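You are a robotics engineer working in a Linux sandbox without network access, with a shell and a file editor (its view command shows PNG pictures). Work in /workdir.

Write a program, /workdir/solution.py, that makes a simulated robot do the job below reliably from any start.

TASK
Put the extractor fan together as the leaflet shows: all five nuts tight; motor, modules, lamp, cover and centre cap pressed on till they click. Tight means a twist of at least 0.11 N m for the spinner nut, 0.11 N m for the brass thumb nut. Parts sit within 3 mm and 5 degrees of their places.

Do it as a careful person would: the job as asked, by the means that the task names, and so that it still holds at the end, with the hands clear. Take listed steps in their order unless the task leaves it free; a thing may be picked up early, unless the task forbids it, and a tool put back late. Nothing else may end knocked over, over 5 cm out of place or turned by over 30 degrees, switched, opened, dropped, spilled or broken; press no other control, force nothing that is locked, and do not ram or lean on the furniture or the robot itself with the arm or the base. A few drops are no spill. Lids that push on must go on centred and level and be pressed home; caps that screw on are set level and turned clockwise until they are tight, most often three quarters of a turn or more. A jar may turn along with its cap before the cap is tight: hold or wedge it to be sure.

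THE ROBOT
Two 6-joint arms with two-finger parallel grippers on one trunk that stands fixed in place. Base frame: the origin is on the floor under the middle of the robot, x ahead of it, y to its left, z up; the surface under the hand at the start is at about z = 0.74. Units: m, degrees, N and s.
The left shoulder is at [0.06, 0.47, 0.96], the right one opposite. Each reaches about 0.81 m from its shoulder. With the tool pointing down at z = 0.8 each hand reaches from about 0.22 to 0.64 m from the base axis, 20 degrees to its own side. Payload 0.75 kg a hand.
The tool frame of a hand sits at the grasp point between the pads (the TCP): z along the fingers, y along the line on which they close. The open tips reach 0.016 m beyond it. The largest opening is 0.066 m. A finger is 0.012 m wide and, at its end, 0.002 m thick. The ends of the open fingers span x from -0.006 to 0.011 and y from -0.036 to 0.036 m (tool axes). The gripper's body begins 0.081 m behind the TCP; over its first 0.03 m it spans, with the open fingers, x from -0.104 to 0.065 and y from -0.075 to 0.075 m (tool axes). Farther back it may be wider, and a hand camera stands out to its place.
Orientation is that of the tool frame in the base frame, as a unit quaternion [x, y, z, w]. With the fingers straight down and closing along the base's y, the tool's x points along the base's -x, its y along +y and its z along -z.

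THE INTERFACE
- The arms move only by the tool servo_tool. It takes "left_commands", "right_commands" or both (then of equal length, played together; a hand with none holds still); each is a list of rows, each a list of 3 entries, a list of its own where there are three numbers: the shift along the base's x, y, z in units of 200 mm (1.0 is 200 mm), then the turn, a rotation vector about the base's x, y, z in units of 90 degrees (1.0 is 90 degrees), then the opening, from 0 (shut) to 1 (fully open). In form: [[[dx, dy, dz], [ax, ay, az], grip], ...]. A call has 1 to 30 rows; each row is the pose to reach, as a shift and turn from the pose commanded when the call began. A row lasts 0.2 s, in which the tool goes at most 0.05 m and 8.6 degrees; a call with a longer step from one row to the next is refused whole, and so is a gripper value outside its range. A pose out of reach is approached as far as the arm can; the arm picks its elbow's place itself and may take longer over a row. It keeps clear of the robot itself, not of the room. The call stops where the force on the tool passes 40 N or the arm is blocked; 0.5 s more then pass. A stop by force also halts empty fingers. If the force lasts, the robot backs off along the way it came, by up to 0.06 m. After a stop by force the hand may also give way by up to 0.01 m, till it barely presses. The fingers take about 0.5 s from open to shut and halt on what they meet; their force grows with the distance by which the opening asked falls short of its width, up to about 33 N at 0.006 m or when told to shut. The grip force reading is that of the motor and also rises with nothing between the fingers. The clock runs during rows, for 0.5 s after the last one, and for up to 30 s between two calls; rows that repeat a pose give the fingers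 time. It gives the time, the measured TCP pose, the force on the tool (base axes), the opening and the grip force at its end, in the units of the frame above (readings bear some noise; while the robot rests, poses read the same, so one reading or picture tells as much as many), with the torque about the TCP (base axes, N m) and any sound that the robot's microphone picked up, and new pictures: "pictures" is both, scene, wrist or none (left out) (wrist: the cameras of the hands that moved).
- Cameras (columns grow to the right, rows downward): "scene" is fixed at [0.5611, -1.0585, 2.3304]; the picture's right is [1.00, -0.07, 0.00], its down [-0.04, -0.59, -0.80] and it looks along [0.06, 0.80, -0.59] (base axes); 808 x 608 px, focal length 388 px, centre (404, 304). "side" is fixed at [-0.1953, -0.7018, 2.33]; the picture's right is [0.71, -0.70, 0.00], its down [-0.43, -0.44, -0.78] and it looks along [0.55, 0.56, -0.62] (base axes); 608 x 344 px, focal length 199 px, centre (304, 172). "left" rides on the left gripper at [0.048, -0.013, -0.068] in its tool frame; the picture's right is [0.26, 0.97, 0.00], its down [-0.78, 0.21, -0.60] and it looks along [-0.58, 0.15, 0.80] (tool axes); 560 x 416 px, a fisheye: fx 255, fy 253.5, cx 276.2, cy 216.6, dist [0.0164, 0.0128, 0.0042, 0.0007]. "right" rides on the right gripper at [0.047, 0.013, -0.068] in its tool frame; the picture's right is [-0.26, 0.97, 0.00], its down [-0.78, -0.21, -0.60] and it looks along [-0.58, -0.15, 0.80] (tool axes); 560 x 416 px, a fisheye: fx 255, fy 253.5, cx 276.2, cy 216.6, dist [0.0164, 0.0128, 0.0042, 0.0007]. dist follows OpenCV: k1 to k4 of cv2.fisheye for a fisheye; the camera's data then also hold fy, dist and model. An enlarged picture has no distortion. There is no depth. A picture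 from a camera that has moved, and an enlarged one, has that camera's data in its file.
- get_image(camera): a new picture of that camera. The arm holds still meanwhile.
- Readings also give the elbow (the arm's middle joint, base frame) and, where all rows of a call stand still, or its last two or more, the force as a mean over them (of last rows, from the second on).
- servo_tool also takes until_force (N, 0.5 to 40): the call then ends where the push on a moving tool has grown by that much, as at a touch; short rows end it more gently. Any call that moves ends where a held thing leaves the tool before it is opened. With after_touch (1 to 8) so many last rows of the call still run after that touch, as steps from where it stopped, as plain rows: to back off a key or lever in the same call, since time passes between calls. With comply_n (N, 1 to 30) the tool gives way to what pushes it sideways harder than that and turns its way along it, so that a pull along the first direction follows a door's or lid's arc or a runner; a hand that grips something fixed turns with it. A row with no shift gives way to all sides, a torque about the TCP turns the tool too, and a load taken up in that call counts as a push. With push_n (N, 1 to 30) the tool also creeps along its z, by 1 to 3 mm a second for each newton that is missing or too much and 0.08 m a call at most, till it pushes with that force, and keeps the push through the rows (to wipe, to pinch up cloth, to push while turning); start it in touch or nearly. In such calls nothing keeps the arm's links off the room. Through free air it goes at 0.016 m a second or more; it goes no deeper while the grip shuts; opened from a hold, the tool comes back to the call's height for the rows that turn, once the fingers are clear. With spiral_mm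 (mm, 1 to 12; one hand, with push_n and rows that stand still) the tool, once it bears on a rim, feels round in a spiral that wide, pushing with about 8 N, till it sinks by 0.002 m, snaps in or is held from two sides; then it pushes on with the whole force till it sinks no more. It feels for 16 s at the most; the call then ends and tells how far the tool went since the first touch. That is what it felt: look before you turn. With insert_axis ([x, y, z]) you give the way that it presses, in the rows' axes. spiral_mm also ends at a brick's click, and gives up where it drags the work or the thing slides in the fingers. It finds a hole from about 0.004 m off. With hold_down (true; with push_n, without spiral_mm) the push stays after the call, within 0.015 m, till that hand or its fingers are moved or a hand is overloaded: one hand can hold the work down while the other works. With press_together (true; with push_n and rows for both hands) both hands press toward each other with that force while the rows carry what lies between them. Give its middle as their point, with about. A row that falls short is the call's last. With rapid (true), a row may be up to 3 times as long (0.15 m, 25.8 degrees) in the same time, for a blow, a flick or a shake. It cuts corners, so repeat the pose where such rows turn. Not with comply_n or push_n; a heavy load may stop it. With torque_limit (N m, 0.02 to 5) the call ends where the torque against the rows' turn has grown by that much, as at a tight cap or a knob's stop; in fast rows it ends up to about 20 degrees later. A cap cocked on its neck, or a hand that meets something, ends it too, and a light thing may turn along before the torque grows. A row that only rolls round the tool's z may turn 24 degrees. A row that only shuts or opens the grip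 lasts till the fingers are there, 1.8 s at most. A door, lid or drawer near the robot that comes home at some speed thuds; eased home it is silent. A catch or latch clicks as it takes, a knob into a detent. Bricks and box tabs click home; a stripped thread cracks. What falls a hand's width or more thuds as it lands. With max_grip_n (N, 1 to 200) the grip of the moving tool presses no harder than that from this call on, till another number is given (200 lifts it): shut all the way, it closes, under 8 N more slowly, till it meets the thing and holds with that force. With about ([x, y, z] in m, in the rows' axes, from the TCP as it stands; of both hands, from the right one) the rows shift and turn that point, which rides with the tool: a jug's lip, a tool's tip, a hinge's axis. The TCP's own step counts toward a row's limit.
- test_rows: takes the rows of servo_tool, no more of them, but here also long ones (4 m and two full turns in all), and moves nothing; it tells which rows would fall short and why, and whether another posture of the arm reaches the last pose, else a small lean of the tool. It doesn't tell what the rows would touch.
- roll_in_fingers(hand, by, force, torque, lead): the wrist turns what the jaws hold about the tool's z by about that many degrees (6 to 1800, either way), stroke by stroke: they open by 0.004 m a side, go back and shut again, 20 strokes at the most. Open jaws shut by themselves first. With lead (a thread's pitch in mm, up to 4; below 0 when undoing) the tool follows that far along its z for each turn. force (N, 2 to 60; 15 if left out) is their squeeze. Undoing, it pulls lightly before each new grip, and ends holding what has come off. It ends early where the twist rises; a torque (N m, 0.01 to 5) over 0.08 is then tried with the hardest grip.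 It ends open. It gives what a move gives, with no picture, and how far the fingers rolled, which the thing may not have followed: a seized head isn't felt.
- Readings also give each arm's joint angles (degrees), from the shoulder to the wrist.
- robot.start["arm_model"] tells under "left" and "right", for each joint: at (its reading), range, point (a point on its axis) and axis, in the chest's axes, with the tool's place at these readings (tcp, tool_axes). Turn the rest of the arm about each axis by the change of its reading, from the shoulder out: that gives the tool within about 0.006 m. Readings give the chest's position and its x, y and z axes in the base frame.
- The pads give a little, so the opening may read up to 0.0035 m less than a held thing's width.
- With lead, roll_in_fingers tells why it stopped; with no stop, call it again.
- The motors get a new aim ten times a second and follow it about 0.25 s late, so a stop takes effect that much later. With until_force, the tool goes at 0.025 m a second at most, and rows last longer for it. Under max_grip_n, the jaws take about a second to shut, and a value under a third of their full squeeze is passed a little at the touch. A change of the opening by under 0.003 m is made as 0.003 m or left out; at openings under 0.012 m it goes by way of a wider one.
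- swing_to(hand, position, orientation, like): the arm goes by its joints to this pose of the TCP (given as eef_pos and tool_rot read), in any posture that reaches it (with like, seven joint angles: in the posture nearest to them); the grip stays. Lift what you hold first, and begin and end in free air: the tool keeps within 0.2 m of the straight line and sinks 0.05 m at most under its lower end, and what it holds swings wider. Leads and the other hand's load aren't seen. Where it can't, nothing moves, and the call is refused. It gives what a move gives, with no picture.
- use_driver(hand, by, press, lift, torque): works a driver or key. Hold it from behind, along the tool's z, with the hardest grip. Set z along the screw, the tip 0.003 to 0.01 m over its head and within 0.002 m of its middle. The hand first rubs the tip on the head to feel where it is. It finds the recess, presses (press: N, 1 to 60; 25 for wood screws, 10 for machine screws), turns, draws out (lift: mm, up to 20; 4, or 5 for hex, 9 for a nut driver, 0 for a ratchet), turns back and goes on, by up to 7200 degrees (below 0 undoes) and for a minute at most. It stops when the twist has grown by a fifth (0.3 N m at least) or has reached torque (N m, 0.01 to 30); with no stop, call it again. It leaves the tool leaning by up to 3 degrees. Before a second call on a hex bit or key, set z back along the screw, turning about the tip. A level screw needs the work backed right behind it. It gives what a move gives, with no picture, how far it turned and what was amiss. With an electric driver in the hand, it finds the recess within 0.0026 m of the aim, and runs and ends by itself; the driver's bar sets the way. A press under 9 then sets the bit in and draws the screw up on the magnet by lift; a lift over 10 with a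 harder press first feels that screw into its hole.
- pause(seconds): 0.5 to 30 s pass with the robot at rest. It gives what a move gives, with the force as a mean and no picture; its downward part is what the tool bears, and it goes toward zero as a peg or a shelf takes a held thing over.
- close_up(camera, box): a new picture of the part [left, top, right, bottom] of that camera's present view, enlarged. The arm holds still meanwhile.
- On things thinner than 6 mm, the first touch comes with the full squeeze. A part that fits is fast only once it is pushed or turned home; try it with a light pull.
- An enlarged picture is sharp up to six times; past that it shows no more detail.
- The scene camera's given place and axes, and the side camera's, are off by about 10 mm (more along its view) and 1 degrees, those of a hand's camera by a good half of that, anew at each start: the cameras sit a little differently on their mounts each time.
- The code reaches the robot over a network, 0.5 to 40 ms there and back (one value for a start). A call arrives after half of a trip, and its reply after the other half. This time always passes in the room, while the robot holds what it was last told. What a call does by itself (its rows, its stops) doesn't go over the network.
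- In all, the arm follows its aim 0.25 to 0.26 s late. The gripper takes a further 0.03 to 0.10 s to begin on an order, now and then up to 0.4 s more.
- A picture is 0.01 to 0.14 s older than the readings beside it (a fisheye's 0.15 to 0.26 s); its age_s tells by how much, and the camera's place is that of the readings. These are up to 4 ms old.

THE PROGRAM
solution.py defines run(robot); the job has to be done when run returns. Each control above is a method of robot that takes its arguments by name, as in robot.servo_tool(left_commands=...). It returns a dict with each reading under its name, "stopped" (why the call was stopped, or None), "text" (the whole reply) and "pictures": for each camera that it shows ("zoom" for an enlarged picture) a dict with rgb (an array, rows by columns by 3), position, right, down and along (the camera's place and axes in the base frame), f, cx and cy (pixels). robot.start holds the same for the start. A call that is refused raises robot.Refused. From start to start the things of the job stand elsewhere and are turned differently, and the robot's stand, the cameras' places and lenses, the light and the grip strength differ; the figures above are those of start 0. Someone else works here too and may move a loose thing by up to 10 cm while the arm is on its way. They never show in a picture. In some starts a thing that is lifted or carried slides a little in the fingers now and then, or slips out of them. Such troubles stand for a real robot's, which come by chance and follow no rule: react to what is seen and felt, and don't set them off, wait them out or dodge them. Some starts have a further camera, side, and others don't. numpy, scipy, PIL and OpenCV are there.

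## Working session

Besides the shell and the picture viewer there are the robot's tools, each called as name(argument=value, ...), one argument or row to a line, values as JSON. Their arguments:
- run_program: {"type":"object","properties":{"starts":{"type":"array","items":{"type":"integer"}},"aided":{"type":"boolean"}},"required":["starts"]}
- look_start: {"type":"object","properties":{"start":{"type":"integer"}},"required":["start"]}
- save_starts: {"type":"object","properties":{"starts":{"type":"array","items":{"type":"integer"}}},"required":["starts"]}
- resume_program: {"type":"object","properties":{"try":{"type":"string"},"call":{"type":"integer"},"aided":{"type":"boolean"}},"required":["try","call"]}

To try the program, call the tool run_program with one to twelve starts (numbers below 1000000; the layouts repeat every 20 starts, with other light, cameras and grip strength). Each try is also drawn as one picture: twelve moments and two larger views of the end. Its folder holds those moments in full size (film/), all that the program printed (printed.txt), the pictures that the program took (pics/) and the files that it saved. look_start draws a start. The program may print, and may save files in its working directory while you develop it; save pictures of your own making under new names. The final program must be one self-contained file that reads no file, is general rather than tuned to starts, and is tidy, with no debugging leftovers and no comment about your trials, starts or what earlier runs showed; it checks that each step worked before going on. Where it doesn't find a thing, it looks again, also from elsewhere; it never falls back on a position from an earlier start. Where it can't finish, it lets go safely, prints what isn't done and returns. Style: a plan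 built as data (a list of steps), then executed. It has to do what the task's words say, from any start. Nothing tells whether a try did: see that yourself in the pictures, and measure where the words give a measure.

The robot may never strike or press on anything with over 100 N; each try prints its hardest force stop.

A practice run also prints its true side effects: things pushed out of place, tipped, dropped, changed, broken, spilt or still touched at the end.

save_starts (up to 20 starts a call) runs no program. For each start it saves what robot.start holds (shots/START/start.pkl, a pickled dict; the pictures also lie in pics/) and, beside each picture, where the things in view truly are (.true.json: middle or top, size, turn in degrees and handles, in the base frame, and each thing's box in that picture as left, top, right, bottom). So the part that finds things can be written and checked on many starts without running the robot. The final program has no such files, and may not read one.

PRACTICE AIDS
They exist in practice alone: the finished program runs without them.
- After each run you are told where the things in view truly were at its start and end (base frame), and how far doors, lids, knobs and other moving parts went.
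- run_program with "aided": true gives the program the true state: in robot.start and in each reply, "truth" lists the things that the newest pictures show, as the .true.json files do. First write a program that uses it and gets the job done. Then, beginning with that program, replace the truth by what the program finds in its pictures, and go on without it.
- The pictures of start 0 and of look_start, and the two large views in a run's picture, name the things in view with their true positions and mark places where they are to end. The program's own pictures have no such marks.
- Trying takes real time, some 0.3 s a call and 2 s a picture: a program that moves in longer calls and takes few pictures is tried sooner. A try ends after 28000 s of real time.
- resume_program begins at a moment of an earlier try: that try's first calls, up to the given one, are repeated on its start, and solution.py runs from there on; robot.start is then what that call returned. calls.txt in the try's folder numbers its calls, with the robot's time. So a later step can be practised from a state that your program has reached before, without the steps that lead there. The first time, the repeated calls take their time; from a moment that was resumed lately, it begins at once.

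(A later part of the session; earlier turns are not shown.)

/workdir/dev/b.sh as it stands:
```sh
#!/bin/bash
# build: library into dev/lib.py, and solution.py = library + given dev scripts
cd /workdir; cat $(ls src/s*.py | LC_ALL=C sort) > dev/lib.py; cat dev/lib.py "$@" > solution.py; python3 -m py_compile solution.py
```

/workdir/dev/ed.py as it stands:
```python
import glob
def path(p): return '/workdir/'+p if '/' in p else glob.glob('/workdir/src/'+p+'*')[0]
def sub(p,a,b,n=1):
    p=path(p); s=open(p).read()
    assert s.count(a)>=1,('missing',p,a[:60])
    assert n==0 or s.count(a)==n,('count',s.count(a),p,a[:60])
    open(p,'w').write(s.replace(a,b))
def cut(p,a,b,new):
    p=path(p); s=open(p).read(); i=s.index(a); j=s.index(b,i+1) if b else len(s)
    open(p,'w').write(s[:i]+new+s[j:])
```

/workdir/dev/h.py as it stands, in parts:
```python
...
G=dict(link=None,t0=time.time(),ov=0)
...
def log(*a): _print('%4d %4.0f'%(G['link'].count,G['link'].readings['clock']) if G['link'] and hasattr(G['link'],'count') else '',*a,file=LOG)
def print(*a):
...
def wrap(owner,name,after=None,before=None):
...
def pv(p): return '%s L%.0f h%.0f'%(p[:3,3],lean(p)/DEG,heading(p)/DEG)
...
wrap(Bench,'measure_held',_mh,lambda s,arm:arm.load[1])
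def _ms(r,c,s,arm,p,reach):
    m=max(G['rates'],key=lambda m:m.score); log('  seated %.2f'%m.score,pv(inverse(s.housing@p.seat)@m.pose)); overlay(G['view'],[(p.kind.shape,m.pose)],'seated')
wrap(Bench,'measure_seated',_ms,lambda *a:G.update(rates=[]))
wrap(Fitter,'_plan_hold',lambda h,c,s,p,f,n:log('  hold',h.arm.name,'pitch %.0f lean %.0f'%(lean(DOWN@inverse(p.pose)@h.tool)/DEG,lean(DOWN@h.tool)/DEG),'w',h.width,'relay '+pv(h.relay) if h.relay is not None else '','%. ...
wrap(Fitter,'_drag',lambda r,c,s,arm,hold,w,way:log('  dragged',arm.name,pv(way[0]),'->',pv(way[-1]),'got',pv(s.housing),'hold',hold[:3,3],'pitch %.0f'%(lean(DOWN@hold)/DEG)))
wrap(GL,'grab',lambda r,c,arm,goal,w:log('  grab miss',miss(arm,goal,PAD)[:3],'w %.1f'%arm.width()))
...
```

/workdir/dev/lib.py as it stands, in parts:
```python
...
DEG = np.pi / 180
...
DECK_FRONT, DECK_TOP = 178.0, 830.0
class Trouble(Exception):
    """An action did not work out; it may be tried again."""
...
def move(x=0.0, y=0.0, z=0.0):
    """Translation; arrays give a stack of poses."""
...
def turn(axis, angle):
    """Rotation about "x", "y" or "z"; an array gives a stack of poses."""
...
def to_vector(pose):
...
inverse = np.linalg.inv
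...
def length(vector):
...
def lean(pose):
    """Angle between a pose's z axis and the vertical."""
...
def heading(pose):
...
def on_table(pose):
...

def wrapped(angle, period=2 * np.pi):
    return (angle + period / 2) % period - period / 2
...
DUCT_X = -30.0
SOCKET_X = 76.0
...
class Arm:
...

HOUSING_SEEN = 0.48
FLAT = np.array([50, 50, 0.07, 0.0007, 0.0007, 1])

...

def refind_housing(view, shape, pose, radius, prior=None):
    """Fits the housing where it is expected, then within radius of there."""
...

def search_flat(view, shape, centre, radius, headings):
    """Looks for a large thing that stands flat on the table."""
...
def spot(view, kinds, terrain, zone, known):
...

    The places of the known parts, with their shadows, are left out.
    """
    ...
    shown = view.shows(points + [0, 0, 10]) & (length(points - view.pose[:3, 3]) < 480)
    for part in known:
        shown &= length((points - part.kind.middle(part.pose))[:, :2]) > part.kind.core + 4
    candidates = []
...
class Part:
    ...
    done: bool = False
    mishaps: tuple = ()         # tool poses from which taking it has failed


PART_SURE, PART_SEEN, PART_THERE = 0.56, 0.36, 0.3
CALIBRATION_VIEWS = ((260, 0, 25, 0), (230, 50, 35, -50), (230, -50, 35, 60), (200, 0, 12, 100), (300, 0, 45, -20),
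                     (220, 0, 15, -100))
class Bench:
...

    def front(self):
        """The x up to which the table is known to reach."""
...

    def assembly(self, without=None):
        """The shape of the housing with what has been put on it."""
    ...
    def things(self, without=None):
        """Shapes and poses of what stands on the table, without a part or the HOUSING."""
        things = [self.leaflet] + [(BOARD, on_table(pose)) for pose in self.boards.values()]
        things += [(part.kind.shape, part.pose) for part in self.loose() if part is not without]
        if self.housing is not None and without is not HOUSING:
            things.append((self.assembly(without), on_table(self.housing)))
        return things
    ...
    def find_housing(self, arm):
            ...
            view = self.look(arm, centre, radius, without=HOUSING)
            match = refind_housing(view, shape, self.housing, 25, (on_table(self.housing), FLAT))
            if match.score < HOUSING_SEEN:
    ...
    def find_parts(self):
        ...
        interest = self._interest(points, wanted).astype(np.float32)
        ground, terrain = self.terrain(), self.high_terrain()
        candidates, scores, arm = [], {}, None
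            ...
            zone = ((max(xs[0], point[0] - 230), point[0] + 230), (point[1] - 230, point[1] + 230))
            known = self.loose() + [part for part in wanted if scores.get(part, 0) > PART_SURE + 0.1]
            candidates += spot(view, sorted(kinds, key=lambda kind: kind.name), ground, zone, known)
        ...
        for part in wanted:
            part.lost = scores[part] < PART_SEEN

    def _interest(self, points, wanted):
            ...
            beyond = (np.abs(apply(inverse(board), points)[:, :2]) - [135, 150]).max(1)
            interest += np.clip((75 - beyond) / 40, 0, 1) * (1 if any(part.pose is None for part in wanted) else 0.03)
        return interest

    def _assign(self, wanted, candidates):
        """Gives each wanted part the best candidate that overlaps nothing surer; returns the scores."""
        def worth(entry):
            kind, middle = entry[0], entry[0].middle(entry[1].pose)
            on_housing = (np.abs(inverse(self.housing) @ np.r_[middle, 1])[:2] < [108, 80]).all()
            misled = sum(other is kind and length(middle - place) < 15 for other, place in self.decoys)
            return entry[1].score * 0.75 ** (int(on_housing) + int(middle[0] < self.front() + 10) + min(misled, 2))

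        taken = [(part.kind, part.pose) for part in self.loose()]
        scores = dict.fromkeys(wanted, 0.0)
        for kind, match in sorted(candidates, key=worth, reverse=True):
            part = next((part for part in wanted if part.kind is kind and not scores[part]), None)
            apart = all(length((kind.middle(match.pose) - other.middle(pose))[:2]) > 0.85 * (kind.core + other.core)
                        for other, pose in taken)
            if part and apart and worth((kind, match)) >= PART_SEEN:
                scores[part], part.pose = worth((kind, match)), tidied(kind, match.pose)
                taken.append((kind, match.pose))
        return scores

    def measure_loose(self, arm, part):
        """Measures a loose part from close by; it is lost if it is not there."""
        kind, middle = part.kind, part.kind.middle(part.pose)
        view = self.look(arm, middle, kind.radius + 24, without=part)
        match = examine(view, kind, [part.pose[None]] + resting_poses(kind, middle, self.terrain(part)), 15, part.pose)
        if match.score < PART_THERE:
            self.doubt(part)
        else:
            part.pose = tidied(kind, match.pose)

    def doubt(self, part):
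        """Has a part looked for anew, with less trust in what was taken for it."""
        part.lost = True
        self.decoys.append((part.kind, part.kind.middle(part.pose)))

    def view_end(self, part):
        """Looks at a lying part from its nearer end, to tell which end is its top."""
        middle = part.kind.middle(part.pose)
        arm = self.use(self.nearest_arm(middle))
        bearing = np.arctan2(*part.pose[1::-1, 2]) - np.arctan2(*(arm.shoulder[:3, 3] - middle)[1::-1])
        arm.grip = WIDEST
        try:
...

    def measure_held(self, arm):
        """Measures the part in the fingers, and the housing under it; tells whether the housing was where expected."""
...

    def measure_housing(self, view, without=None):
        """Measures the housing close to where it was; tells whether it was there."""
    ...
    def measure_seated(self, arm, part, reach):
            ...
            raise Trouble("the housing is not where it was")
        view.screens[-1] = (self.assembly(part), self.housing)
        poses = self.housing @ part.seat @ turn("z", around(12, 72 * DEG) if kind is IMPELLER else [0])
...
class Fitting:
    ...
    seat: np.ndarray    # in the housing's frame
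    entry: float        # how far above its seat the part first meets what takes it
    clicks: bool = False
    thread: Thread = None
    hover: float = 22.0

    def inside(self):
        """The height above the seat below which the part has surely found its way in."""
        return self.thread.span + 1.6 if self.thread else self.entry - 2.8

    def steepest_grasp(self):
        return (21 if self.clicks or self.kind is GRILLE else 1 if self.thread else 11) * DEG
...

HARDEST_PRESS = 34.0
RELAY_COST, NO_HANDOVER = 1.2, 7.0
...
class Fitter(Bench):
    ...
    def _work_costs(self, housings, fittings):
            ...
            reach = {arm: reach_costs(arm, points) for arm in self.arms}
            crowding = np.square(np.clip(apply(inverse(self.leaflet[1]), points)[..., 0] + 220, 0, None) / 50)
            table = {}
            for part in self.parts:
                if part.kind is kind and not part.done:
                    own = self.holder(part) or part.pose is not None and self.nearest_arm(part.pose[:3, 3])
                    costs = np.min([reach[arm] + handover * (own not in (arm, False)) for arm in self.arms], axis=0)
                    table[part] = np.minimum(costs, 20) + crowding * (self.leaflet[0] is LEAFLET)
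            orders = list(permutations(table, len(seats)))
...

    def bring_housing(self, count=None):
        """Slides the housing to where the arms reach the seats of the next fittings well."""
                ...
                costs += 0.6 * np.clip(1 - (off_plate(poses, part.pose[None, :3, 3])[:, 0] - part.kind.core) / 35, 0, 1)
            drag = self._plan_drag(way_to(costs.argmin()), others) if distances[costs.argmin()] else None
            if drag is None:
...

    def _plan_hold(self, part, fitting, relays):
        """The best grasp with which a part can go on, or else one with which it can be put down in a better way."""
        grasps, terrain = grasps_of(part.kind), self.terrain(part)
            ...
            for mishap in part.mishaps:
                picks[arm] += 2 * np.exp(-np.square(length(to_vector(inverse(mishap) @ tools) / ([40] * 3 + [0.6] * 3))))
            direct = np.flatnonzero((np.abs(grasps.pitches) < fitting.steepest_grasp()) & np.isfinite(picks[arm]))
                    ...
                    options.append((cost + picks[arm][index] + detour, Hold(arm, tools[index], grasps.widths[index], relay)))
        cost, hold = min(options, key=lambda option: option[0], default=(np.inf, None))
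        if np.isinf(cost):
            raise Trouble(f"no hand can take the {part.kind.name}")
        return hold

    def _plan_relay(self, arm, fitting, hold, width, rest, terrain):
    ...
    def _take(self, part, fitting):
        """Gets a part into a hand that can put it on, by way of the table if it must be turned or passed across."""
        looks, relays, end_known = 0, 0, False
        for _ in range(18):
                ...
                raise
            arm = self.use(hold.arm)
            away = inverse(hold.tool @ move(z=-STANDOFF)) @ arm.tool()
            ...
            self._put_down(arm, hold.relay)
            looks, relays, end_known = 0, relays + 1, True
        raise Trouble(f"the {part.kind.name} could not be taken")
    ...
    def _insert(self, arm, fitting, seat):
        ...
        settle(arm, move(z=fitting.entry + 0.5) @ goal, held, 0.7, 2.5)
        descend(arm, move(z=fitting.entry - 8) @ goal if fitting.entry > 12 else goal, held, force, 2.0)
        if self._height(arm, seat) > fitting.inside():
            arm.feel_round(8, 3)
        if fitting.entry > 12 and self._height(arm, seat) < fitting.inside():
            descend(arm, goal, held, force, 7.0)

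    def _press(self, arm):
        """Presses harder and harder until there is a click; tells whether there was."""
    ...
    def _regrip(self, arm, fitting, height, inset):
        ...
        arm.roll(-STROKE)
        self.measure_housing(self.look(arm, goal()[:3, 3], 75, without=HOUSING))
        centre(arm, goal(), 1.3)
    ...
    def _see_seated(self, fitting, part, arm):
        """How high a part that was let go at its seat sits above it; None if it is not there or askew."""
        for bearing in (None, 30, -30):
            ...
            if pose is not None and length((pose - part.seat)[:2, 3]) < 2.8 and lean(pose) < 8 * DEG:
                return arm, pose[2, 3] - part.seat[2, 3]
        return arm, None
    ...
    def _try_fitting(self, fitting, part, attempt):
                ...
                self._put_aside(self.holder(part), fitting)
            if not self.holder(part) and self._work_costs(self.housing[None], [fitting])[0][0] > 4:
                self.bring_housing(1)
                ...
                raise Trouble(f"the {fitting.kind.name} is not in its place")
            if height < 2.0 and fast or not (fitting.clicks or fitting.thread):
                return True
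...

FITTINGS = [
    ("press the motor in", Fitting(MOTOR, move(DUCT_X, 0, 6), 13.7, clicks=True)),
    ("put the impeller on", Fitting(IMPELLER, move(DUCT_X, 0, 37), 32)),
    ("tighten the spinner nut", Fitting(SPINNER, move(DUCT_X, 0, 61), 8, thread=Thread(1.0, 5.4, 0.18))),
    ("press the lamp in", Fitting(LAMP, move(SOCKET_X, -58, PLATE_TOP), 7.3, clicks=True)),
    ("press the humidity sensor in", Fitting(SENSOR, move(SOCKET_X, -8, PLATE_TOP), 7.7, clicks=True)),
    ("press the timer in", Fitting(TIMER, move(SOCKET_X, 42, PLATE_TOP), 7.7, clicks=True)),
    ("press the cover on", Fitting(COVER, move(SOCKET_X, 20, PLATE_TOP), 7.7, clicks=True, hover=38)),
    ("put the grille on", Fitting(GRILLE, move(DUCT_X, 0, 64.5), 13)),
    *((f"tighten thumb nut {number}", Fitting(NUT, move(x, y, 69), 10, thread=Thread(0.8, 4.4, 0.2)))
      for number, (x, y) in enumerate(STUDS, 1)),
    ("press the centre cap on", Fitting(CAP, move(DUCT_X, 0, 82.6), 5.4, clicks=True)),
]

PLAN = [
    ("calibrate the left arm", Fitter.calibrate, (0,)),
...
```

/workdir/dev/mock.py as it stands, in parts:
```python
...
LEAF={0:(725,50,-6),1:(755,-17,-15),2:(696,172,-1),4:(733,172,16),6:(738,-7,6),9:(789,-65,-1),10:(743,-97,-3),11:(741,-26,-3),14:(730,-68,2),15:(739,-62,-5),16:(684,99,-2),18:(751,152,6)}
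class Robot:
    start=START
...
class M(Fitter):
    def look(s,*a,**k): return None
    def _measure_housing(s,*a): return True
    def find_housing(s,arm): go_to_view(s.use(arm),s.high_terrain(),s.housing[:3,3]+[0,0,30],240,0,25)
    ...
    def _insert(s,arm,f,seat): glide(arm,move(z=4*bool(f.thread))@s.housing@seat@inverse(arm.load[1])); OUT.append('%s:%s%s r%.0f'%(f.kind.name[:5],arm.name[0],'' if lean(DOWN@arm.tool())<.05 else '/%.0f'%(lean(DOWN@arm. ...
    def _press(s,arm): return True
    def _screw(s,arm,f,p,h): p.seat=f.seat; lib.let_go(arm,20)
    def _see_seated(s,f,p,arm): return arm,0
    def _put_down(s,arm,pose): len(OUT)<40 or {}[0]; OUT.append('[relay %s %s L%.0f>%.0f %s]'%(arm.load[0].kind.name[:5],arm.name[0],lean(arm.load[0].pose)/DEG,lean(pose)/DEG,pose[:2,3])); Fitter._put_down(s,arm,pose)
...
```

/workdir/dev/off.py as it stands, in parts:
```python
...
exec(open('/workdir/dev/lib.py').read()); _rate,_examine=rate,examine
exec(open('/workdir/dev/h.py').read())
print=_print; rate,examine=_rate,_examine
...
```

```bash
cd /workdir; cp -r src /tmp/src_053; cat > /tmp/e.py <<'E'
from ed import *
# --- H: wider search about the point that was worked on
cut('s5_','def refind_housing','def search_flat','''def refind_housing(view, shape, pose, radius, prior=None, pivot=None):
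    """Fits the housing where it is expected, then within radius of there; it may have turned along with a nut at pivot."""
    match = fit([view], shape, pose, 4.0, prior)
    if match.score < HOUSING_SEEN + 0.05:
        turns = turn("z", np.arange(-8, 9, 2) * DEG)
        if pivot is not None:
            turns = pivot @ turn("z", np.arange(-44, 13, 2) * DEG) @ inverse(pivot)
        found = sweep(view, shape, pose @ turns, disc(radius, 2.5, (-6, 0, 6)), 2.5, 4, 200, screened=True)
        match = max(match, best_fit([view], shape, found, 5.0, prior), key=lambda found: found.score)
    return jiggle([view], shape, match, 3.5, HOUSING_SEEN, prior)


''')
sub('s5_','HOUSING_SEEN = 0.48\n','HOUSING_SEEN, HOUSING_THERE = 0.48, 0.36\n')
cut('s6_','    def measure_housing','        view.screens[-1] = (self.assembly(part)','''    def measure_housing(self, view, without=None, pivot=None):
        """Measures the housing close to where it was; tells whether it was there."""
        match = refind_housing(view, self.assembly(without), self.housing, 12, (self.footing(), FLAT), pivot)
        if match.score > HOUSING_THERE:
            self.housing = match.pose
        return match.score > HOUSING_THERE

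    def measure_seated(self, arm, part, reach):
        """The pose in the housing's frame of a part that is up to reach above its seat, or None if it is not seen there."""
        kind = part.kind
        view = self.look(arm, kind.middle(self.housing @ part.seat), max(65, kind.radius + 15), without=HOUSING)
        view.screens.append((kind.shape, self.housing @ part.seat))
        if not self.measure_housing(view, part, part.seat if kind in (NUT, SPINNER) else None):
            return None
''')
sub('s6_','self.housing, 25, (on_table(self.housing), FLAT))','self.housing, 25, (self.footing(), FLAT))')
sub('s6_','(self.assembly(without), on_table(self.housing))','(self.assembly(without), self.footing())')
sub('s6_','''    def assembly(self, without=None):''','''    def footing(self):
        """The housing's pose, put flat on the table unless it clearly rests on something."""
        return self.housing if lean(self.housing) > 1.2 * DEG else on_table(self.housing)

    def assembly(self, without=None):''')
sub('s8_','self.measure_housing(self.look(arm, goal()[:3, 3], 75, without=HOUSING))','self.measure_housing(self.look(arm, goal()[:3, 3], 75, without=HOUSING), pivot=fitting.seat)')
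# --- A, B, C: finding parts
sub('s6_','''without a part or the HOUSING."""
        things = [self.leaflet] + [(BOARD, on_table(pose)) for pose in self.boards.values()]
''','''without a part, the HOUSING or the LEAFLET."""
        things = [(BOARD, on_table(pose)) for pose in self.boards.values()] + [self.leaflet] * (without is not LEAFLET)
''')
sub('s6_','''    def front(self):''','''    def places(self):
        """Kinds and poses of the parts that a lost one must not be confused with."""
        return ([(part.kind, part.pose) for part in self.loose()]
                + [(NUT, self.housing @ part.seat) for part in self.parts if part.kind is NUT and part.seat is not None])

    def front(self):''')
sub('s6_','ground, terrain = self.terrain(), self.high_terrain()','ground, terrain = self.terrain(LEAFLET), self.high_terrain()')
sub('s6_','known = self.loose() + [part for part in wanted if scores.get(part, 0) > PART_SURE + 0.1]','known = self.places() + [(part.kind, part.pose) for part in wanted if scores.get(part, 0) > PART_SURE + 0.1]')
sub('s5b','''    for part in known:
        shown &= length((points - part.kind.middle(part.pose))[:, :2]) > part.kind.core + 4''','''    for kind, pose in known:
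        shown &= length((points - kind.middle(pose))[:, :2]) > kind.core + 4''')
sub('s5b','The places of the known parts, with their shadows, are left out.','The known places (kinds and poses), with their shadows, are left out.')
sub('s6_','part.lost = scores[part] < PART_SEEN','part.lost = not scores[part]')
sub('s6_','wanted) else 0.03)','wanted) else 0.3)')
cut('s6_','    def _assign','    def measure_held','''    def _assign(self, wanted, candidates):
        """Gives each wanted part the best candidate that overlaps nothing surer; returns the scores."""
        def worth(entry):
            kind, middle = entry[0], entry[0].middle(entry[1].pose)
            on_housing = (np.abs(inverse(self.housing) @ np.r_[middle, 1])[:2] < [108, 80]).all()
            flaws = int(on_housing) + int(middle[0] < self.front() + 10) + self._doubts(kind, middle)
            return entry[1].score * 0.75 ** flaws

        taken = self.places()
        scores = dict.fromkeys(wanted, 0.0)
        for kind, match in sorted(candidates, key=worth, reverse=True):
            part = next((part for part in wanted if part.kind is kind and not scores[part]), None)
            apart = all(length((kind.middle(match.pose) - other.middle(pose))[:2]) > 0.85 * (kind.core + other.core)
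                        for other, pose in taken)
            if part and apart and match.score >= PART_SEEN:
                scores[part], part.pose = worth((kind, match)), tidied(kind, match.pose)
                taken.append((kind, match.pose))
        return scores

    def _doubts(self, kind, point):
        return sum(other is kind and length(point - place) < 15 for other, place in self.decoys)

    def doubt(self, part):
        """Has a part looked for anew, with less trust in what was taken for it."""
        part.lost = True
        self.decoys.append((part.kind, part.kind.middle(part.pose)))

    def measure_loose(self, arm, part):
        """Measures a loose part from close by. It is lost if it is not there; a poor likeness does once nothing better is found."""
        kind, middle = part.kind, part.kind.middle(part.pose)
        view = self.look(arm, middle, kind.radius + 24, without=part)
        match = examine(view, kind, [part.pose[None]] + resting_poses(kind, middle, self.terrain(part)), 15, part.pose)
        if match.score < max(PART_THERE, (0.48 if kind is NUT else PART_SEEN) - 0.07 * self._doubts(kind, middle)):
            self.doubt(part)
        else:
            part.pose = tidied(kind, match.pose)

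    def inspect(self, part):
        """Goes to look at a loose part from close by: at a lying one from its nearer end, to tell which end is its top."""
        middle = part.kind.middle(part.pose)
        arm = self.use(self.nearest_arm(middle))
        arm.grip = WIDEST
        bearing = np.arctan2(*part.pose[1::-1, 2]) - np.arctan2(*(arm.shoulder[:3, 3] - middle)[1::-1])
        for place in [(135, wrapped(bearing, np.pi) / DEG, 50)] * part.lying() + [(160, 0, 25), (240, 0, 30)]:
            try:
                go_to_view(arm, self.terrain(), middle, *place)
            except Trouble:
                continue
            return self.measure_loose(arm, part)
        self.doubt(part)

''')
sub('s6_','''which taking it has failed
''','''which taking it has failed

    def lying(self):
        return bool(abs(lean(self.pose) - LYING) < 35 * DEG)
''')
# --- D: close look before giving up on a hold
sub('s8_','''        cost, hold = min(options, key=lambda option: option[0], default=(np.inf, None))
        if np.isinf(cost):
            raise Trouble(f"no hand can take the {part.kind.name}")
        return hold
''','''        cost, hold = min(options, key=lambda option: option[0], default=(np.inf, None))
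        return hold if np.isfinite(cost) else None
''')
sub('s8_','''can go on, or else one with which it can be put down in a better way."""''','''can go on, else one with which it can be put down in a better way, else None."""''')
cut('s8_','        looks, relays, end_known = 0, 0, False','            arm = self.use(hold.arm)','''        looks, relays, inspected = 0, 0, False
        for _ in range(24):
            if part.lost:
                self.find_parts()
                looks, inspected = 0, False
                if part.lost:
                    raise Trouble(f"the {part.kind.name} was not found")
            end_unknown = part.kind.mark and part.lying() and not inspected and not relays
            hold = None if end_unknown else self._plan_hold(part, fitting, relays)
            if hold is None and not inspected:
                self.inspect(part)
                inspected = True
                continue
            if hold is None:
                self.doubt(part)
                raise Trouble(f"no hand can take the {part.kind.name}")
            if hold.relay is not None and relays > 3:
                break
''')
sub('s8_','            end_unknown = part.kind.mark and part.lying() and not inspected and not relays\n','            end_unknown = part.kind.mark and part.lying() and not inspected\n')
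sub('s8_','looks, relays, end_known = 0, relays + 1, True','looks, relays, inspected = 0, relays + 1, True')
# --- E: the deck, and seats that no hand can serve
sub('s8_','''[..., 0] + 220, 0, None) / 50)
''','''[..., 0] + 220, 0, None) / 50)
            crowding *= self.leaflet[0] is LEAFLET
            crowding += np.square(np.clip(DECK_FRONT + 76 - points[..., 0], 0, None) / 8) * (points[..., 2] < DECK_TOP - 50)
''')
sub('s8_','np.minimum(costs, 20) + crowding * (self.leaflet[0] is LEAFLET)','np.minimum(costs, 20) + crowding')
cut('s8_','    def bring_housing','            drag = self._plan_drag','''    def bring_housing(self, count=None, shunned=None):
        """Slides the housing to where the arms reach the seats of the next fittings well, and away from a shunned pose."""
        for _ in range(5):
            others = self.terrain(HOUSING)
            poses, distances, way_to = self._slides(others)
            costs = self._work_costs(poses, self.to_do[:count])[0] + distances / 500 + 0.5 * (distances > 0)
            costs += 0.2 * self._work_costs(poses, self.to_do)[0] if count else 0
            costs += 0 if shunned is None else 6 * likeness(shunned, poses)
            for part in self.loose():
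                costs += 0.6 * np.clip(1 - (off_plate(poses, part.pose[None, :3, 3])[:, 0] - part.kind.core) / 35, 0, 1)
''')
sub('s8_','picks[arm] += 2 * np.exp(-np.square(length(to_vector(inverse(mishap) @ tools) / ([40] * 3 + [0.6] * 3))))','picks[arm] += 2 * likeness(mishap, tools)')
sub('s1_','''def wrapped(''','''def likeness(pose, others):
    """1 for the same pose, falling to 0 over some centimetres or tens of degrees."""
    return np.exp(-np.square(length(to_vector(inverse(pose) @ others) / ([40] * 3 + [0.6] * 3))))


def wrapped(''')
sub('s8_','''    def _plan_hold(''','''    def _within_reach(self, fitting):
        """Whether a hand gets to a fitting's seat, holding the part in any way that will do."""
        grasps, terrain = grasps_of(fitting.kind), self.terrain()
        direct = np.abs(grasps.pitches) < fitting.steepest_grasp()
        return any(np.isfinite(self._seat_costs(arm, fitting, grasps.poses[direct], grasps.widths[direct], terrain)[0]).any()
                   for arm in self.arms)

    def _plan_hold(''')
# --- F, G: insertion
cut('s8_','''    entry: float ''','''    def steepest''','''    entry: float        # how far above its seat the part first meets what takes it
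    inside: float       # below which height above its seat it has surely found its way in
    clicks: bool = False
    thread: Thread = None
    hover: float = 22.0

''')
sub('s8_','fitting.inside()','fitting.inside',0)
cut('s8_','''        descend(arm, move(z=fitting.entry - 8)''','''    def _press(''','''        descend(arm, move(z=max(fitting.entry - 12, 0)) @ goal, held, force, 2.0)
        for spirals_left in (2, 1, 0):
            if fitting.inside < self._height(arm, seat) < fitting.entry - 3:
                descend(arm, goal, held, force, 7.0 if fitting.entry > 20 else 2.0)
            if self._height(arm, seat) < fitting.inside or not spirals_left:
                return
            arm.feel_round(8, 3)

''')
sub('s8_','''self._height(arm, seat) > (fitting.inside if fitting.clicks else 3.5):''','''self._height(arm, seat) > fitting.inside + (0 if fitting.clicks else 1):''')
sub('s8_','HARDEST_PRESS = 34.0','HARDEST_PRESS = 32.0')
sub('s8_','''"""How high a part that was let go at its seat sits above it; None if it is not there or askew."""''','''"""The arm that looked, and the pose on the housing of a part that was let go there: None if it is not there or askew."""''')
sub('s8_','return arm, pose[2, 3] - part.seat[2, 3]','return arm, pose')
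cut('s8_','''            if not self.holder(part) and self._work_costs''','''            if height < 2.0 and fast''','''            if not self.holder(part):
                stuck = attempt == 5 or not self._within_reach(fitting)
                if stuck or self._work_costs(self.housing[None], [fitting])[0][0] > 4:
                    self.bring_housing(1, self.housing if stuck else None)
            arm = self.holder(part) or self._take(part, fitting)
            fast = self._put_on(arm, fitting, part)
            if fast and fitting.clicks:
                return True
        for _ in range(3):
            arm, pose = self._see_seated(fitting, part, arm)
            height = np.inf if pose is None else pose[2, 3] - part.seat[2, 3]
            if height > fitting.inside + 0.5 * (fitting.kind is not COVER):
                part.pose, part.lost, part.seat = self.housing @ (part.seat if pose is None else pose), pose is None, None
                raise Trouble(f"the {fitting.kind.name} is not in its place")
''')
sub('s8_','height > fitting.inside + 0.5 * (fitting.kind is not COVER):','height > fitting.inside + 0.3:')
cut('s9_','FITTINGS = [','PLAN = [','''FITTINGS = [
    ("press the motor in", Fitting(MOTOR, move(DUCT_X, 0, 6), 13.7, 5.0, clicks=True)),
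    ("put the impeller on", Fitting(IMPELLER, move(DUCT_X, 0, 37), 32, 2.2)),
    ("tighten the spinner nut", Fitting(SPINNER, move(DUCT_X, 0, 61), 8, 7.0, thread=Thread(1.0, 5.4, 0.18))),
    ("press the lamp in", Fitting(LAMP, move(SOCKET_X, -58, PLATE_TOP), 7.3, 4.5, clicks=True)),
    ("press the humidity sensor in", Fitting(SENSOR, move(SOCKET_X, -8, PLATE_TOP), 7.7, 4.9, clicks=True)),
    ("press the timer in", Fitting(TIMER, move(SOCKET_X, 42, PLATE_TOP), 7.7, 5.4, clicks=True)),
    ("press the cover on", Fitting(COVER, move(SOCKET_X, 20, PLATE_TOP), 7.7, 2.7, clicks=True, hover=38)),
    ("put the grille on", Fitting(GRILLE, move(DUCT_X, 0, 64.5), 13, 2.2)),
    *((f"tighten thumb nut {number}", Fitting(NUT, move(x, y, 69), 10, 6.0, thread=Thread(0.8, 4.4, 0.2)))
      for number, (x, y) in enumerate(STUDS, 1)),
    ("press the centre cap on", Fitting(CAP, move(DUCT_X, 0, 82.6), 5.4, 2.8, clicks=True)),
]

''')
E
cd dev; PYTHONPATH=. python3 /tmp/e.py; cd ..; grep -h -B3 -A2 "inserted" runs/053_start2[1357]/log.txt | grep -A5 -B0 -E "settle" | head -0; for r in 21 23 25 27 29 33; do awk '/== 12 /,/== 13 /' runs/053_start$r/log.txt | tail -7| head -5 | cut -c1-150; echo; done
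```

```text
 305  465    settle True [-0.3 -0.1 -1.3] F 4.4 n 5
 310  470    descend [-0.  -0.7 -4.6] F 11.8/9.8 n 5
 310  470   inserted [ 0.7 -0.1  4.6] L0 h0
 315  474    > servo_tool snap 
 315  474   press True F 14.0 moved [-0.3 -0.5 -5.4]

 313  492    settle False [0.2 1.4 0.9] F 6.6 n 6
 318  496    descend [-0.2 -0.2 -5.1] F 10.7/10.6 n 5
 319  501    > servo_tool snap stopped in row 3 (right hand): it sank and bears again, or is held from two sides; the commanded pose is now the measur
 319  501    spiral ['the right tool went since the first touch: [0.0006, 0.0003, -0.0056]', 'heard: snap', 'stopped in row 3 (right hand): it sank an
 320  502   inserted [ 0.9 -1.  -0.5] L1 h0

 330  502    settle False [-0.2 -1.   0.6] F 4.0 n 6
 334  506    descend [-0.4 -1.1 -5.3] F 10.9/10.8 n 4
 335  512    > servo_tool snap stopped in row 3 (right hand): it sank and bears again, or is held from two sides; the commanded pose is now the measur
 335  512    spiral ['the right tool went since the first touch: [-0.0003, -0.0003, -0.0056]', 'heard: snap', 'stopped in row 3 (right hand): it sank 
 336  513   inserted [ 0.7  0.2 -0.4] L1 h0

 336  537    settle True [-0.2  0.1  0.5] F 3.1 n 8
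 339  540    descend [-0.2 -0.2 -6.6] F 10.9/10.1 n 3
 340  548    > servo_tool snap stopped in row 3 (right hand): it sank and bears again, or is held from two sides; the commanded pose is now the measur
 340  548    spiral ['the right tool went since the first touch: [0.0001, 0.0001, -0.0071]', 'heard: snap', 'stopped in row 3 (right hand): it sank an
 341  548   inserted [ 0.3 -0.7 -0.6] L0 h1

 361  550    settle False [1.  1.  0.9] F 2.4 n 7
 366  554    descend [-0.  -0.7 -4.9] F 10.1/9.5 n 5
 366  554   inserted [ 0.7 -0.1  4.9] L0 h-0
 371  559    > servo_tool snap 
 371  559   press True F 13.4 moved [ 0.  -0.3 -5.8]

 319  490    settle True [ 0.4 -0.1 -1.4] F 5.5 n 3
 325  496    descend [-0.1 -0.1 -4.8] F 12.1/10.0 n 6
 325  496   inserted [ 0.1 -0.1  4.8] L0 h-0
 329  499    > servo_tool snap 
 329  499   press True F 17.1 moved [-0.2  0.1 -5.5]
```

```bash
cd /workdir; cat > /tmp/e.py <<'E'
from ed import *
sub('s8_','force, 7.0 if fitting.entry > 20 else 2.0)','force, 7.0)')
sub('dev/h.py',"lambda h,c,s,p,f,n:log('  hold',","lambda h,c,s,p,f,n:log('  hold NONE') if h is None else log('  hold',")
sub('dev/h.py',"""def _ms(r,c,s,arm,p,reach):
""","""def _ms(r,c,s,arm,p,reach):
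    if not G['rates']: return log('  seated: no housing')
""")
sub('dev/h.py',"wrap(Fitter,'_drag',","wrap(Bench,'doubt',lambda r,c,s,p:log('  DOUBT',p.kind.name,pv(p.pose)))\nwrap(Fitter,'_within_reach',lambda r,c,*a:r or log('  NOT WITHIN REACH'))\nwrap(Fitter,'_drag',")
sub('dev/mock.py',"def _measure_housing(s,*a)","def measure_housing(s,*a,**k)")
sub('dev/mock.py',"return arm,0","return arm,p.seat")
E
cd dev; PYTHONPATH=. python3 /tmp/e.py; cd ..; dev/b.sh dev/r.py dev/h.py; grep -h -A1 "== 2" runs/05[23]_start*/log.txt | head -0; for r in runs/05[23]_start*; do echo -n "${r##*start}: "; awk '/== 1 /,/== 2 /' $r/log.txt | grep flat | tail -1; done; cd dev; time python3 mock.py 16 17 0 2>&1 | cut -c1-900
```

```text
20:   24   44   flat 0.47 [722.3  43.8 740. ] L0 h-6
22:   25   46   flat 0.50 [695.6 171.9 740. ] L0 h-1
24:   25   46   flat 0.57 [732.8 171.  740. ] L0 h16
28:   25   47   flat 0.59 [731.8 162.5 740. ] L0 h-1
30:   25   44   flat 0.59 [741.2 -94.6 740. ] L0 h-3
31:   24   44   flat 0.52 [738.6 -27.  740. ] L0 h-4
34:   24   45   flat 0.51 [725.7 -67.8 740. ] L0 h1
35:   25   46   flat 0.53 [737.5 -71.9 740. ] L0 h-5
21:   24   44   flat 0.54 [755.5 -21.7 740. ] L0 h-14
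23:   24   46   flat 0.54 [731.5 -90.8 740. ] L0 h1
25:   24   45   flat 0.56 [707.3 -50.6 740. ] L0 h-2
26:   25   44   flat 0.58 [736.3  -5.8 740. ] L0 h6
27:   24   45   flat 0.53 [756.3  -1.3 740. ] L0 h-9
29:   24   44   flat 0.59 [786.7 -64.4 740. ] L0 h-1
32:   24   45   flat 0.56 [756. -38. 740.] L0 h-7
33:   25   45   flat 0.53 [719.  -51.2 740. ] L0 h-1
36:   25   46   flat 0.52 [684.6  88.5 740. ] L0 h-2
37:   25   47   flat 0.66 [709.3 125.5 740. ] L0 h12
38:   25   45   flat 0.49 [752.  143.7 740. ] L0 h6
39:   25   47   flat 0.62 [727.4 -92.6 740. ] L0 h-1
16 15s sim 250 [drag r [321.  12.] -5>-85] motor:l r528 impel:l r528 spinn:l r527 lamp:r r429 [relay humid r L90>90 [ 415. -207.]] [relay humid r L90>0 [ 462. -360.]] humid:r r459 timer:r r492 termi:r r477 grill:l r527 thumb:l r451 thumb:l r504 thumb:r r467 thumb:r r537 centr:r r547
17 14s sim 227 [drag l [368.  19.] -101>-171] motor:l r547 impel:l r547 spinn:l r545 lamp:r r564 humid:r r521 timer:r r479 termi:r r498 grill:l r545 thumb:l r523 thumb:r r577 thumb:l r469 [relay thumb r L34>0 [ 296. -140.]] thumb:r r495 centr:r/10 r577
0 12s sim 259 [drag r [338.  18.] -2>-92] motor:l r531 impel:l r531 spinn:l r530 lamp:r r442 humid:r r467 timer:r r494 termi:r r482 grill:l r530 thumb:l r450 [relay thumb l L90>90 [432. 223.]] [relay thumb l L90>0 [367. 280.]] thumb:l r520 thumb:r r483 thumb:r r542 centr:r r561
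real	0m40.877s
user	0m49.459s
sys	0m0.814s
```

```bash
cd /workdir/dev; python3 - <<'E'
from ed import *
cut('dev/mock.py','LEAF=','class Robot','LEAF={0:(722,44,-6),1:(755,-22,-14),2:(696,172,-1),3:(731,-91,1),4:(733,172,16),5:(707,-51,-2),6:(738,-7,6),7:(756,-1,-9),8:(732,162,-1),9:(789,-65,-1),10:(743,-97,-3),11:(741,-26,-3),12:(756,-38,-7),13:(719,-51,-1),14:(730,-68,2),15:(739,-68,-5),16:(684,89,-2),17:(709,125,12),18:(752,144,6),19:(727,-93,-1)}\n')
sub('dev/mock.py',"    def _press(s,arm)","    def _within_reach(s,f): r=Fitter._within_reach(s,f); r or OUT.append('UNREACH'); return r\n    def _press(s,arm)")
E
export OMP_NUM_THREADS=1 OPENBLAS_NUM_THREADS=1; (python3 mock.py $(seq 0 2 39) > /tmp/m0.txt 2>&1 &  python3 mock.py $(seq 1 2 39) > /tmp/m1.txt 2>&1; wait); sort -n /tmp/m0.txt /tmp/m1.txt | sed -E 's/ (motor|impel|spinn|lamp|humid|timer|termi|grill|thumb|centr):[lr](\/[0-9]+)? r[0-9]+//g' | cut -c1-420
```

```text
0 13s sim 259 [drag r [338.  18.] -2>-92] [relay thumb l L90>90 [432. 223.]] [relay thumb l L90>0 [367. 280.]]
1 13s sim 233 [drag r [313.  22.] 32>-88] [relay thumb l L34>0 [292. 200.]]
2 25s sim 281 [drag l [371.   5.] -7>-177] [relay timer r L90>90 [ 322. -133.]] [relay timer r L90>0 [ 334. -160.]] [relay centr r L22>0 [ 335. -140.]]
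3 9s sim 207 [drag r [345.  16.] -74>-84]
4 65s sim 370 [drag l [351. 185.] -15>-5] [relay spinn l L34>0 [329.  60.]] [relay lamp r L0>0 [324.  60.]] [relay humid r L0>0 [292.  20.]] [relay timer r L23>0 [297.  40.]] [relay termi r L9>0 [295.  40.]] [relay thumb r L0>0 [267.  20.]] [relay thumb r L0>0 [347.  40.]] [relay centr r L0>0 [278.  40.]]
5 10s sim 203 [drag r [329.  19.] -93>-93]
6 15s sim 241 [drag r [334.   8.] -56>-86] [relay humid r L90>90 [ 444. -252.]] [relay humid r L90>0 [ 497. -260.]]
7 9s sim 216 [drag r [335.  15.] 144>-86]
8 34s sim 301 [drag l [386. 122.] 26>-114] [relay spinn l L34>0 [467. 220.]] [relay thumb r L0>0 [265. -20.]] [relay thumb r L0>0 [265. -20.]] [relay centr r L0>0 [ 416. -140.]] [relay centr l L0>0 [496. 220.]]
9 9s sim 215 [drag l [337.  22.] -95>-85]
10 13s sim 274 [drag r [316. -11.] 174>-86] [relay spinn l L180>90 [406. 345.]] [relay spinn l L90>0 [383. 200.]] [relay timer r L90>0 [ 471. -280.]]
11 18s sim 280 [drag r [325.  20.] 91>-89] [relay humid r L90>0 [ 381. -240.]] [relay thumb l L90>90 [376. 214.]] [relay thumb l L90>0 [396. 340.]]
12 8s sim 209 [drag r [334.  18.] -113>-93]
13 8s sim 207 [drag r [334.  12.] -104>-84]
14 19s sim 294 [drag r [457.   9.] 87>-51] [drag r [327.  16.] -51>-91] [relay spinn l L0>0 [360. 160.]] [relay lamp r L90>90 [ 309. -210.]] [relay lamp r L90>0 [ 375. -340.]] [relay timer r L90>0 [ 448. -240.]]
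15 11s sim 223 [drag r [331. -43.] 97>-83]
16 12s sim 250 [drag r [321.  12.] -5>-85] [relay humid r L90>90 [ 415. -207.]] [relay humid r L90>0 [ 462. -360.]]
17 11s sim 227 [drag l [368.  19.] -101>-171] [relay thumb r L34>0 [ 296. -140.]]
18 16s sim 264 [drag l [338.  21.] 159>-91] [relay motor l L23>0 [328. 160.]] [relay thumb r L90>90 [ 384. -200.]] [relay thumb r L90>0 [ 398. -220.]]
19 13s sim 219 [drag l [341.  13.] -166>-86] [relay motor l L12>0 [348. 140.]]
20 10s sim 261 [drag r [337.  18.] 110>-90] [relay thumb l L90>90 [432. 223.]] [relay thumb l L90>0 [367. 280.]]
21 13s sim 245 [drag r [311.  22.] -15>-85] [relay thumb l L34>0 [292. 200.]] [relay centr r L90>0 [ 403. -340.]]
22 24s sim 307 [drag l [371.   3.] 140>180] [relay timer r L90>90 [ 322. -133.]] [relay timer r L90>0 [ 334. -160.]] [relay thumb r L90>0 [ 424. -160.]] [relay centr r L22>0 [ 335. -140.]]
23 7s sim 203 [drag l [346.  16.] -156>-86]
24 98s sim 300 [drag l [390.  93.] 117>107] [relay lamp r L0>0 [264.  80.]] [relay humid r L0>0 [272.  20.]] [relay timer r L23>0 [277.  20.]] [relay termi r L9>0 [ 355. -100.]] [relay termi r L0>0 [ 355. -100.]] [relay termi r L0>0 [ 355. -100.]] [relay termi r L0>0 [ 355. -100.]] !!terminal cover: the terminal cover could not be taken; trying again [relay termi r L0>0 [ 355. -100.]] [relay termi r L0>0 [ 355. -100.
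25 8s sim 206 [drag r [326.  19.] -29>-89]
26 9s sim 239 [drag r [320.  23.] 141>-89] [relay humid r L90>0 [ 457. -260.]]
27 8s sim 219 [drag r [335.  15.] 64>-86]
28 27s sim 300 [drag l [355. 138.] 8>-112] [relay spinn l L34>0 [467. 220.]] [relay thumb r L0>0 [265. -20.]] [relay thumb r L0>0 [265. -20.]] [relay centr r L0>0 [476.  60.]]
29 13s sim 253 [drag l [337.  22.] -75>-85] [relay spinn l L180>90 [386. 294.]] [relay spinn l L90>0 [386. 280.]]
30 11s sim 274 [drag r [319. -11.] -91>-91] [relay spinn l L180>90 [406. 345.]] [relay spinn l L90>0 [383. 200.]] [relay timer r L90>0 [ 371. -320.]]
31 19s sim 286 [drag r [324.  20.] 93>-87] [relay humid r L90>90 [ 369. -213.]] [relay humid r L90>0 [ 381. -240.]] [relay thumb l L90>90 [401. 223.]] [relay thumb l L90>0 [356. 280.]]
32 7s sim 201 [drag r [331.  18.] -49>-89]
33 12s sim 229 [drag r [335.  12.] 74>-86] [relay centr r L90>0 [ 384. -260.]]
34 18s sim 311 [drag r [454.   7.] 89>-43] [drag r [343.  16.] -43>-93] [relay spinn l L0>0 [360. 160.]] [relay lamp r L90>90 [ 309. -210.]] [relay lamp r L90>0 [ 315. -220.]] [relay timer r L90>90 [ 356. -233.]] [relay timer r L90>0 [ 388. -280.]]
35 17s sim 253 [drag r [334. -43.] -127>-87] [relay centr r L180>90 [ 406. -331.]] [relay centr r L90>0 [ 486. -340.]]
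36 10s sim 248 [drag l [305.  27.] 67>-83] [relay humid r L90>90 [ 395. -207.]] [relay humid r L90>0 [ 422. -260.]]
37 18s sim 250 [drag l [375.  79.] -179>-139] [relay thumb r L0>0 [216. -20.]] [relay thumb r L34>0 [ 416. -120.]]
38 17s sim 262 [drag r [335.  21.] -6>-86] [relay motor l L23>0 [328. 160.]] [relay thumb r L90>90 [ 384. -200.]] [relay thumb r L90>0 [ 398. -220.]]
39 26s sim 286 [drag r [340.  13.] 35>-85] [relay motor l L12>0 [348. 140.]] [relay spinn l L90>0 [360. 280.]] [relay centr r L180>90 [ 394. -288.]] [relay centr r L90>0 [ 349. -260.]]
```

```bash
cd /workdir/dev; grep "^24 " /tmp/m0.txt | cut -c1-2500; cat > /tmp/a.py <<'E'
import sys; sys.path.insert(0,'/workdir/dev')
from mock import *
f=layout(24,np.random.default_rng(24)); lib.print=say
print([b[:2,3] for b in f.boards.values()],[heading(b)/DEG for b in f.boards.values()],f.housing[:2,3])
for n,a,x in PLAN[6:13]: a(f,*x)
print(f.housing[:2,3],heading(f.housing)/DEG)
fit_=f.to_do[0]; p=next(p for p in f.parts if p.kind is COVER); G=grasps_of(COVER)
for arm in f.arms:
    c=f._seat_costs(arm,fit_,G.poses,G.widths,f.terrain())[0]; print(arm.name,np.round(c.min(0)*10),reach_costs(arm,(f.housing@fit_.seat@move(z=23))[:3,3]))
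print(G.pitches/DEG)
pickle.dump(0,open('/tmp/x.pkl','wb'))
E
python3 /tmp/a.py
```

```text
24 98s sim 300 [drag l [390.  93.] 117>107] motor:l r502 impel:l r502 spinn:l r500 [relay lamp r L0>0 [264.  80.]] lamp:l r437 [relay humid r L0>0 [272.  20.]] humid:l r409 [relay timer r L23>0 [277.  20.]] timer:l r388 [relay termi r L9>0 [ 355. -100.]] [relay termi r L0>0 [ 355. -100.]] [relay termi r L0>0 [ 355. -100.]] [relay termi r L0>0 [ 355. -100.]] !!terminal cover: the terminal cover could not be taken; trying again [relay termi r L0>0 [ 355. -100.]] [relay termi r L0>0 [ 355. -100.]] [relay termi r L0>0 [ 355. -100.]] [relay termi r L0>0 [ 355. -100.]] !!terminal cover: the terminal cover could not be taken; trying again [relay termi r L0>0 [ 355. -100.]] [relay termi r L0>0 [ 355. -100.]] [relay termi r L0>0 [ 355. -100.]] [relay termi r L0>0 [ 355. -100.]] !!terminal cover: the terminal cover could not be taken; trying again FAILED
[array([ 419., -159.]), array([413., 464.])] [np.float64(-87.0), np.float64(-90.0)] [441. 122.]
[381. 122.] 107.46107312093108
left [ 1.  0.  7.  6.  9.  8. 12. 11.  0.  0.  8.  7. 10. 10.  1.  0.  7.  6.  9.  8. 12. 11.  0.  0.  8.  7. 10. 10.] 0.0
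right [inf inf inf inf inf inf inf inf inf inf inf inf inf inf inf inf inf inf inf inf inf inf inf inf inf inf inf inf] inf
[  0.   0.  10.  10.  20.  20.  28.  28. -10. -10. -20. -20. -28. -28.   0.   0.  10.  10.  20.  20.  28.  28. -10. -10. -20. -20. -28. -28.]
```

```bash
cd /workdir/dev; cat > /tmp/a.py <<'E'
import sys; sys.path.insert(0,'/workdir/dev')
from mock import *
ims=[]
for n in range(20):
    f=layout(n,np.random.default_rng(n))
    print(n,[(f.boards[i][:2,3],round(wrapped(heading(f.boards[i]),np.pi)/DEG)) for i in (0,1)],f.housing[:2,3],round(heading(f.housing)/DEG))
    h=f.terrain().heights[:360,60:800]; im=np.uint8(np.clip(np.sqrt(np.clip(h-740,0,None))*24+30,0,255))[::-1,::-1]; ims.append(cv2.resize(im,None,fx=.54,fy=.54,interpolation=cv2.INTER_AREA))
import os; os.remove('/workdir/pics/a.png'); cv2.imwrite('/workdir/pics/a.png',np.vstack([np.hstack(ims[i:i+4]) for i in range(0,20,4)]))
E
python3 /tmp/a.py
```

```text
0 [(array([435., 319.]), 87), (array([ 433., -327.]), 87)] [442. -27.] -2
1 [(array([398., 258.]), -90), (array([ 422., -414.]), -86)] [ 419. -113.] 32
2 [(array([413., 414.]), -89), (array([ 410., -233.]), 86)] [386. 138.] -7
3 [(array([447., 324.]), -89), (array([ 438., -315.]), -86)] [438.   1.] -74
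4 [(array([413., 464.]), -90), (array([ 419., -159.]), -87)] [441. 122.] -15
5 [(array([416., 317.]), 83), (array([ 417., -329.]), 88)] [432. -11.] -93
6 [(array([424., 304.]), 83), (array([ 418., -327.]), -90)] [441.  -7.] -56
7 [(array([429., 337.]), 80), (array([ 429., -314.]), 82)] [412. -15.] 144
8 [(array([421., 409.]), -88), (array([ 411., -216.]), -89)] [464.  65.] 26
9 [(array([430., 377.]), 0), (array([ 458., -274.]), 85)] [505.  37.] -95
10 [(array([423., 256.]), 86), (array([ 407., -369.]), -90)] [408. -56.] 174
11 [(array([402., 313.]), -90), (array([ 431., -320.]), 80)] [491. -25.] 91
12 [(array([426., 297.]), 84), (array([ 428., -318.]), 87)] [437. -12.] -113
13 [(array([438., 279.]), -89), (array([ 419., -333.]), -87)] [442. -18.] -104
14 [(array([424., 273.]), -79), (array([ 428., -323.]), -90)] [476. -44.] 87
15 [(array([433., 191.]), -85), (array([ 421., -418.]), 87)] [ 425. -103.] 97
16 [(array([383., 397.]), -88), (array([ 389., -282.]), -89)] [399.  12.] -5
17 [(array([362., 423.]), 87), (array([ 373., -222.]), -88)] [413. 119.] -101
18 [(array([424., 360.]), -90), (array([ 425., -290.]), 89)] [427.  21.] 159
19 [(array([424., 330.]), 83), (array([ 427., -357.]), 84)] [418.  13.] -166
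```

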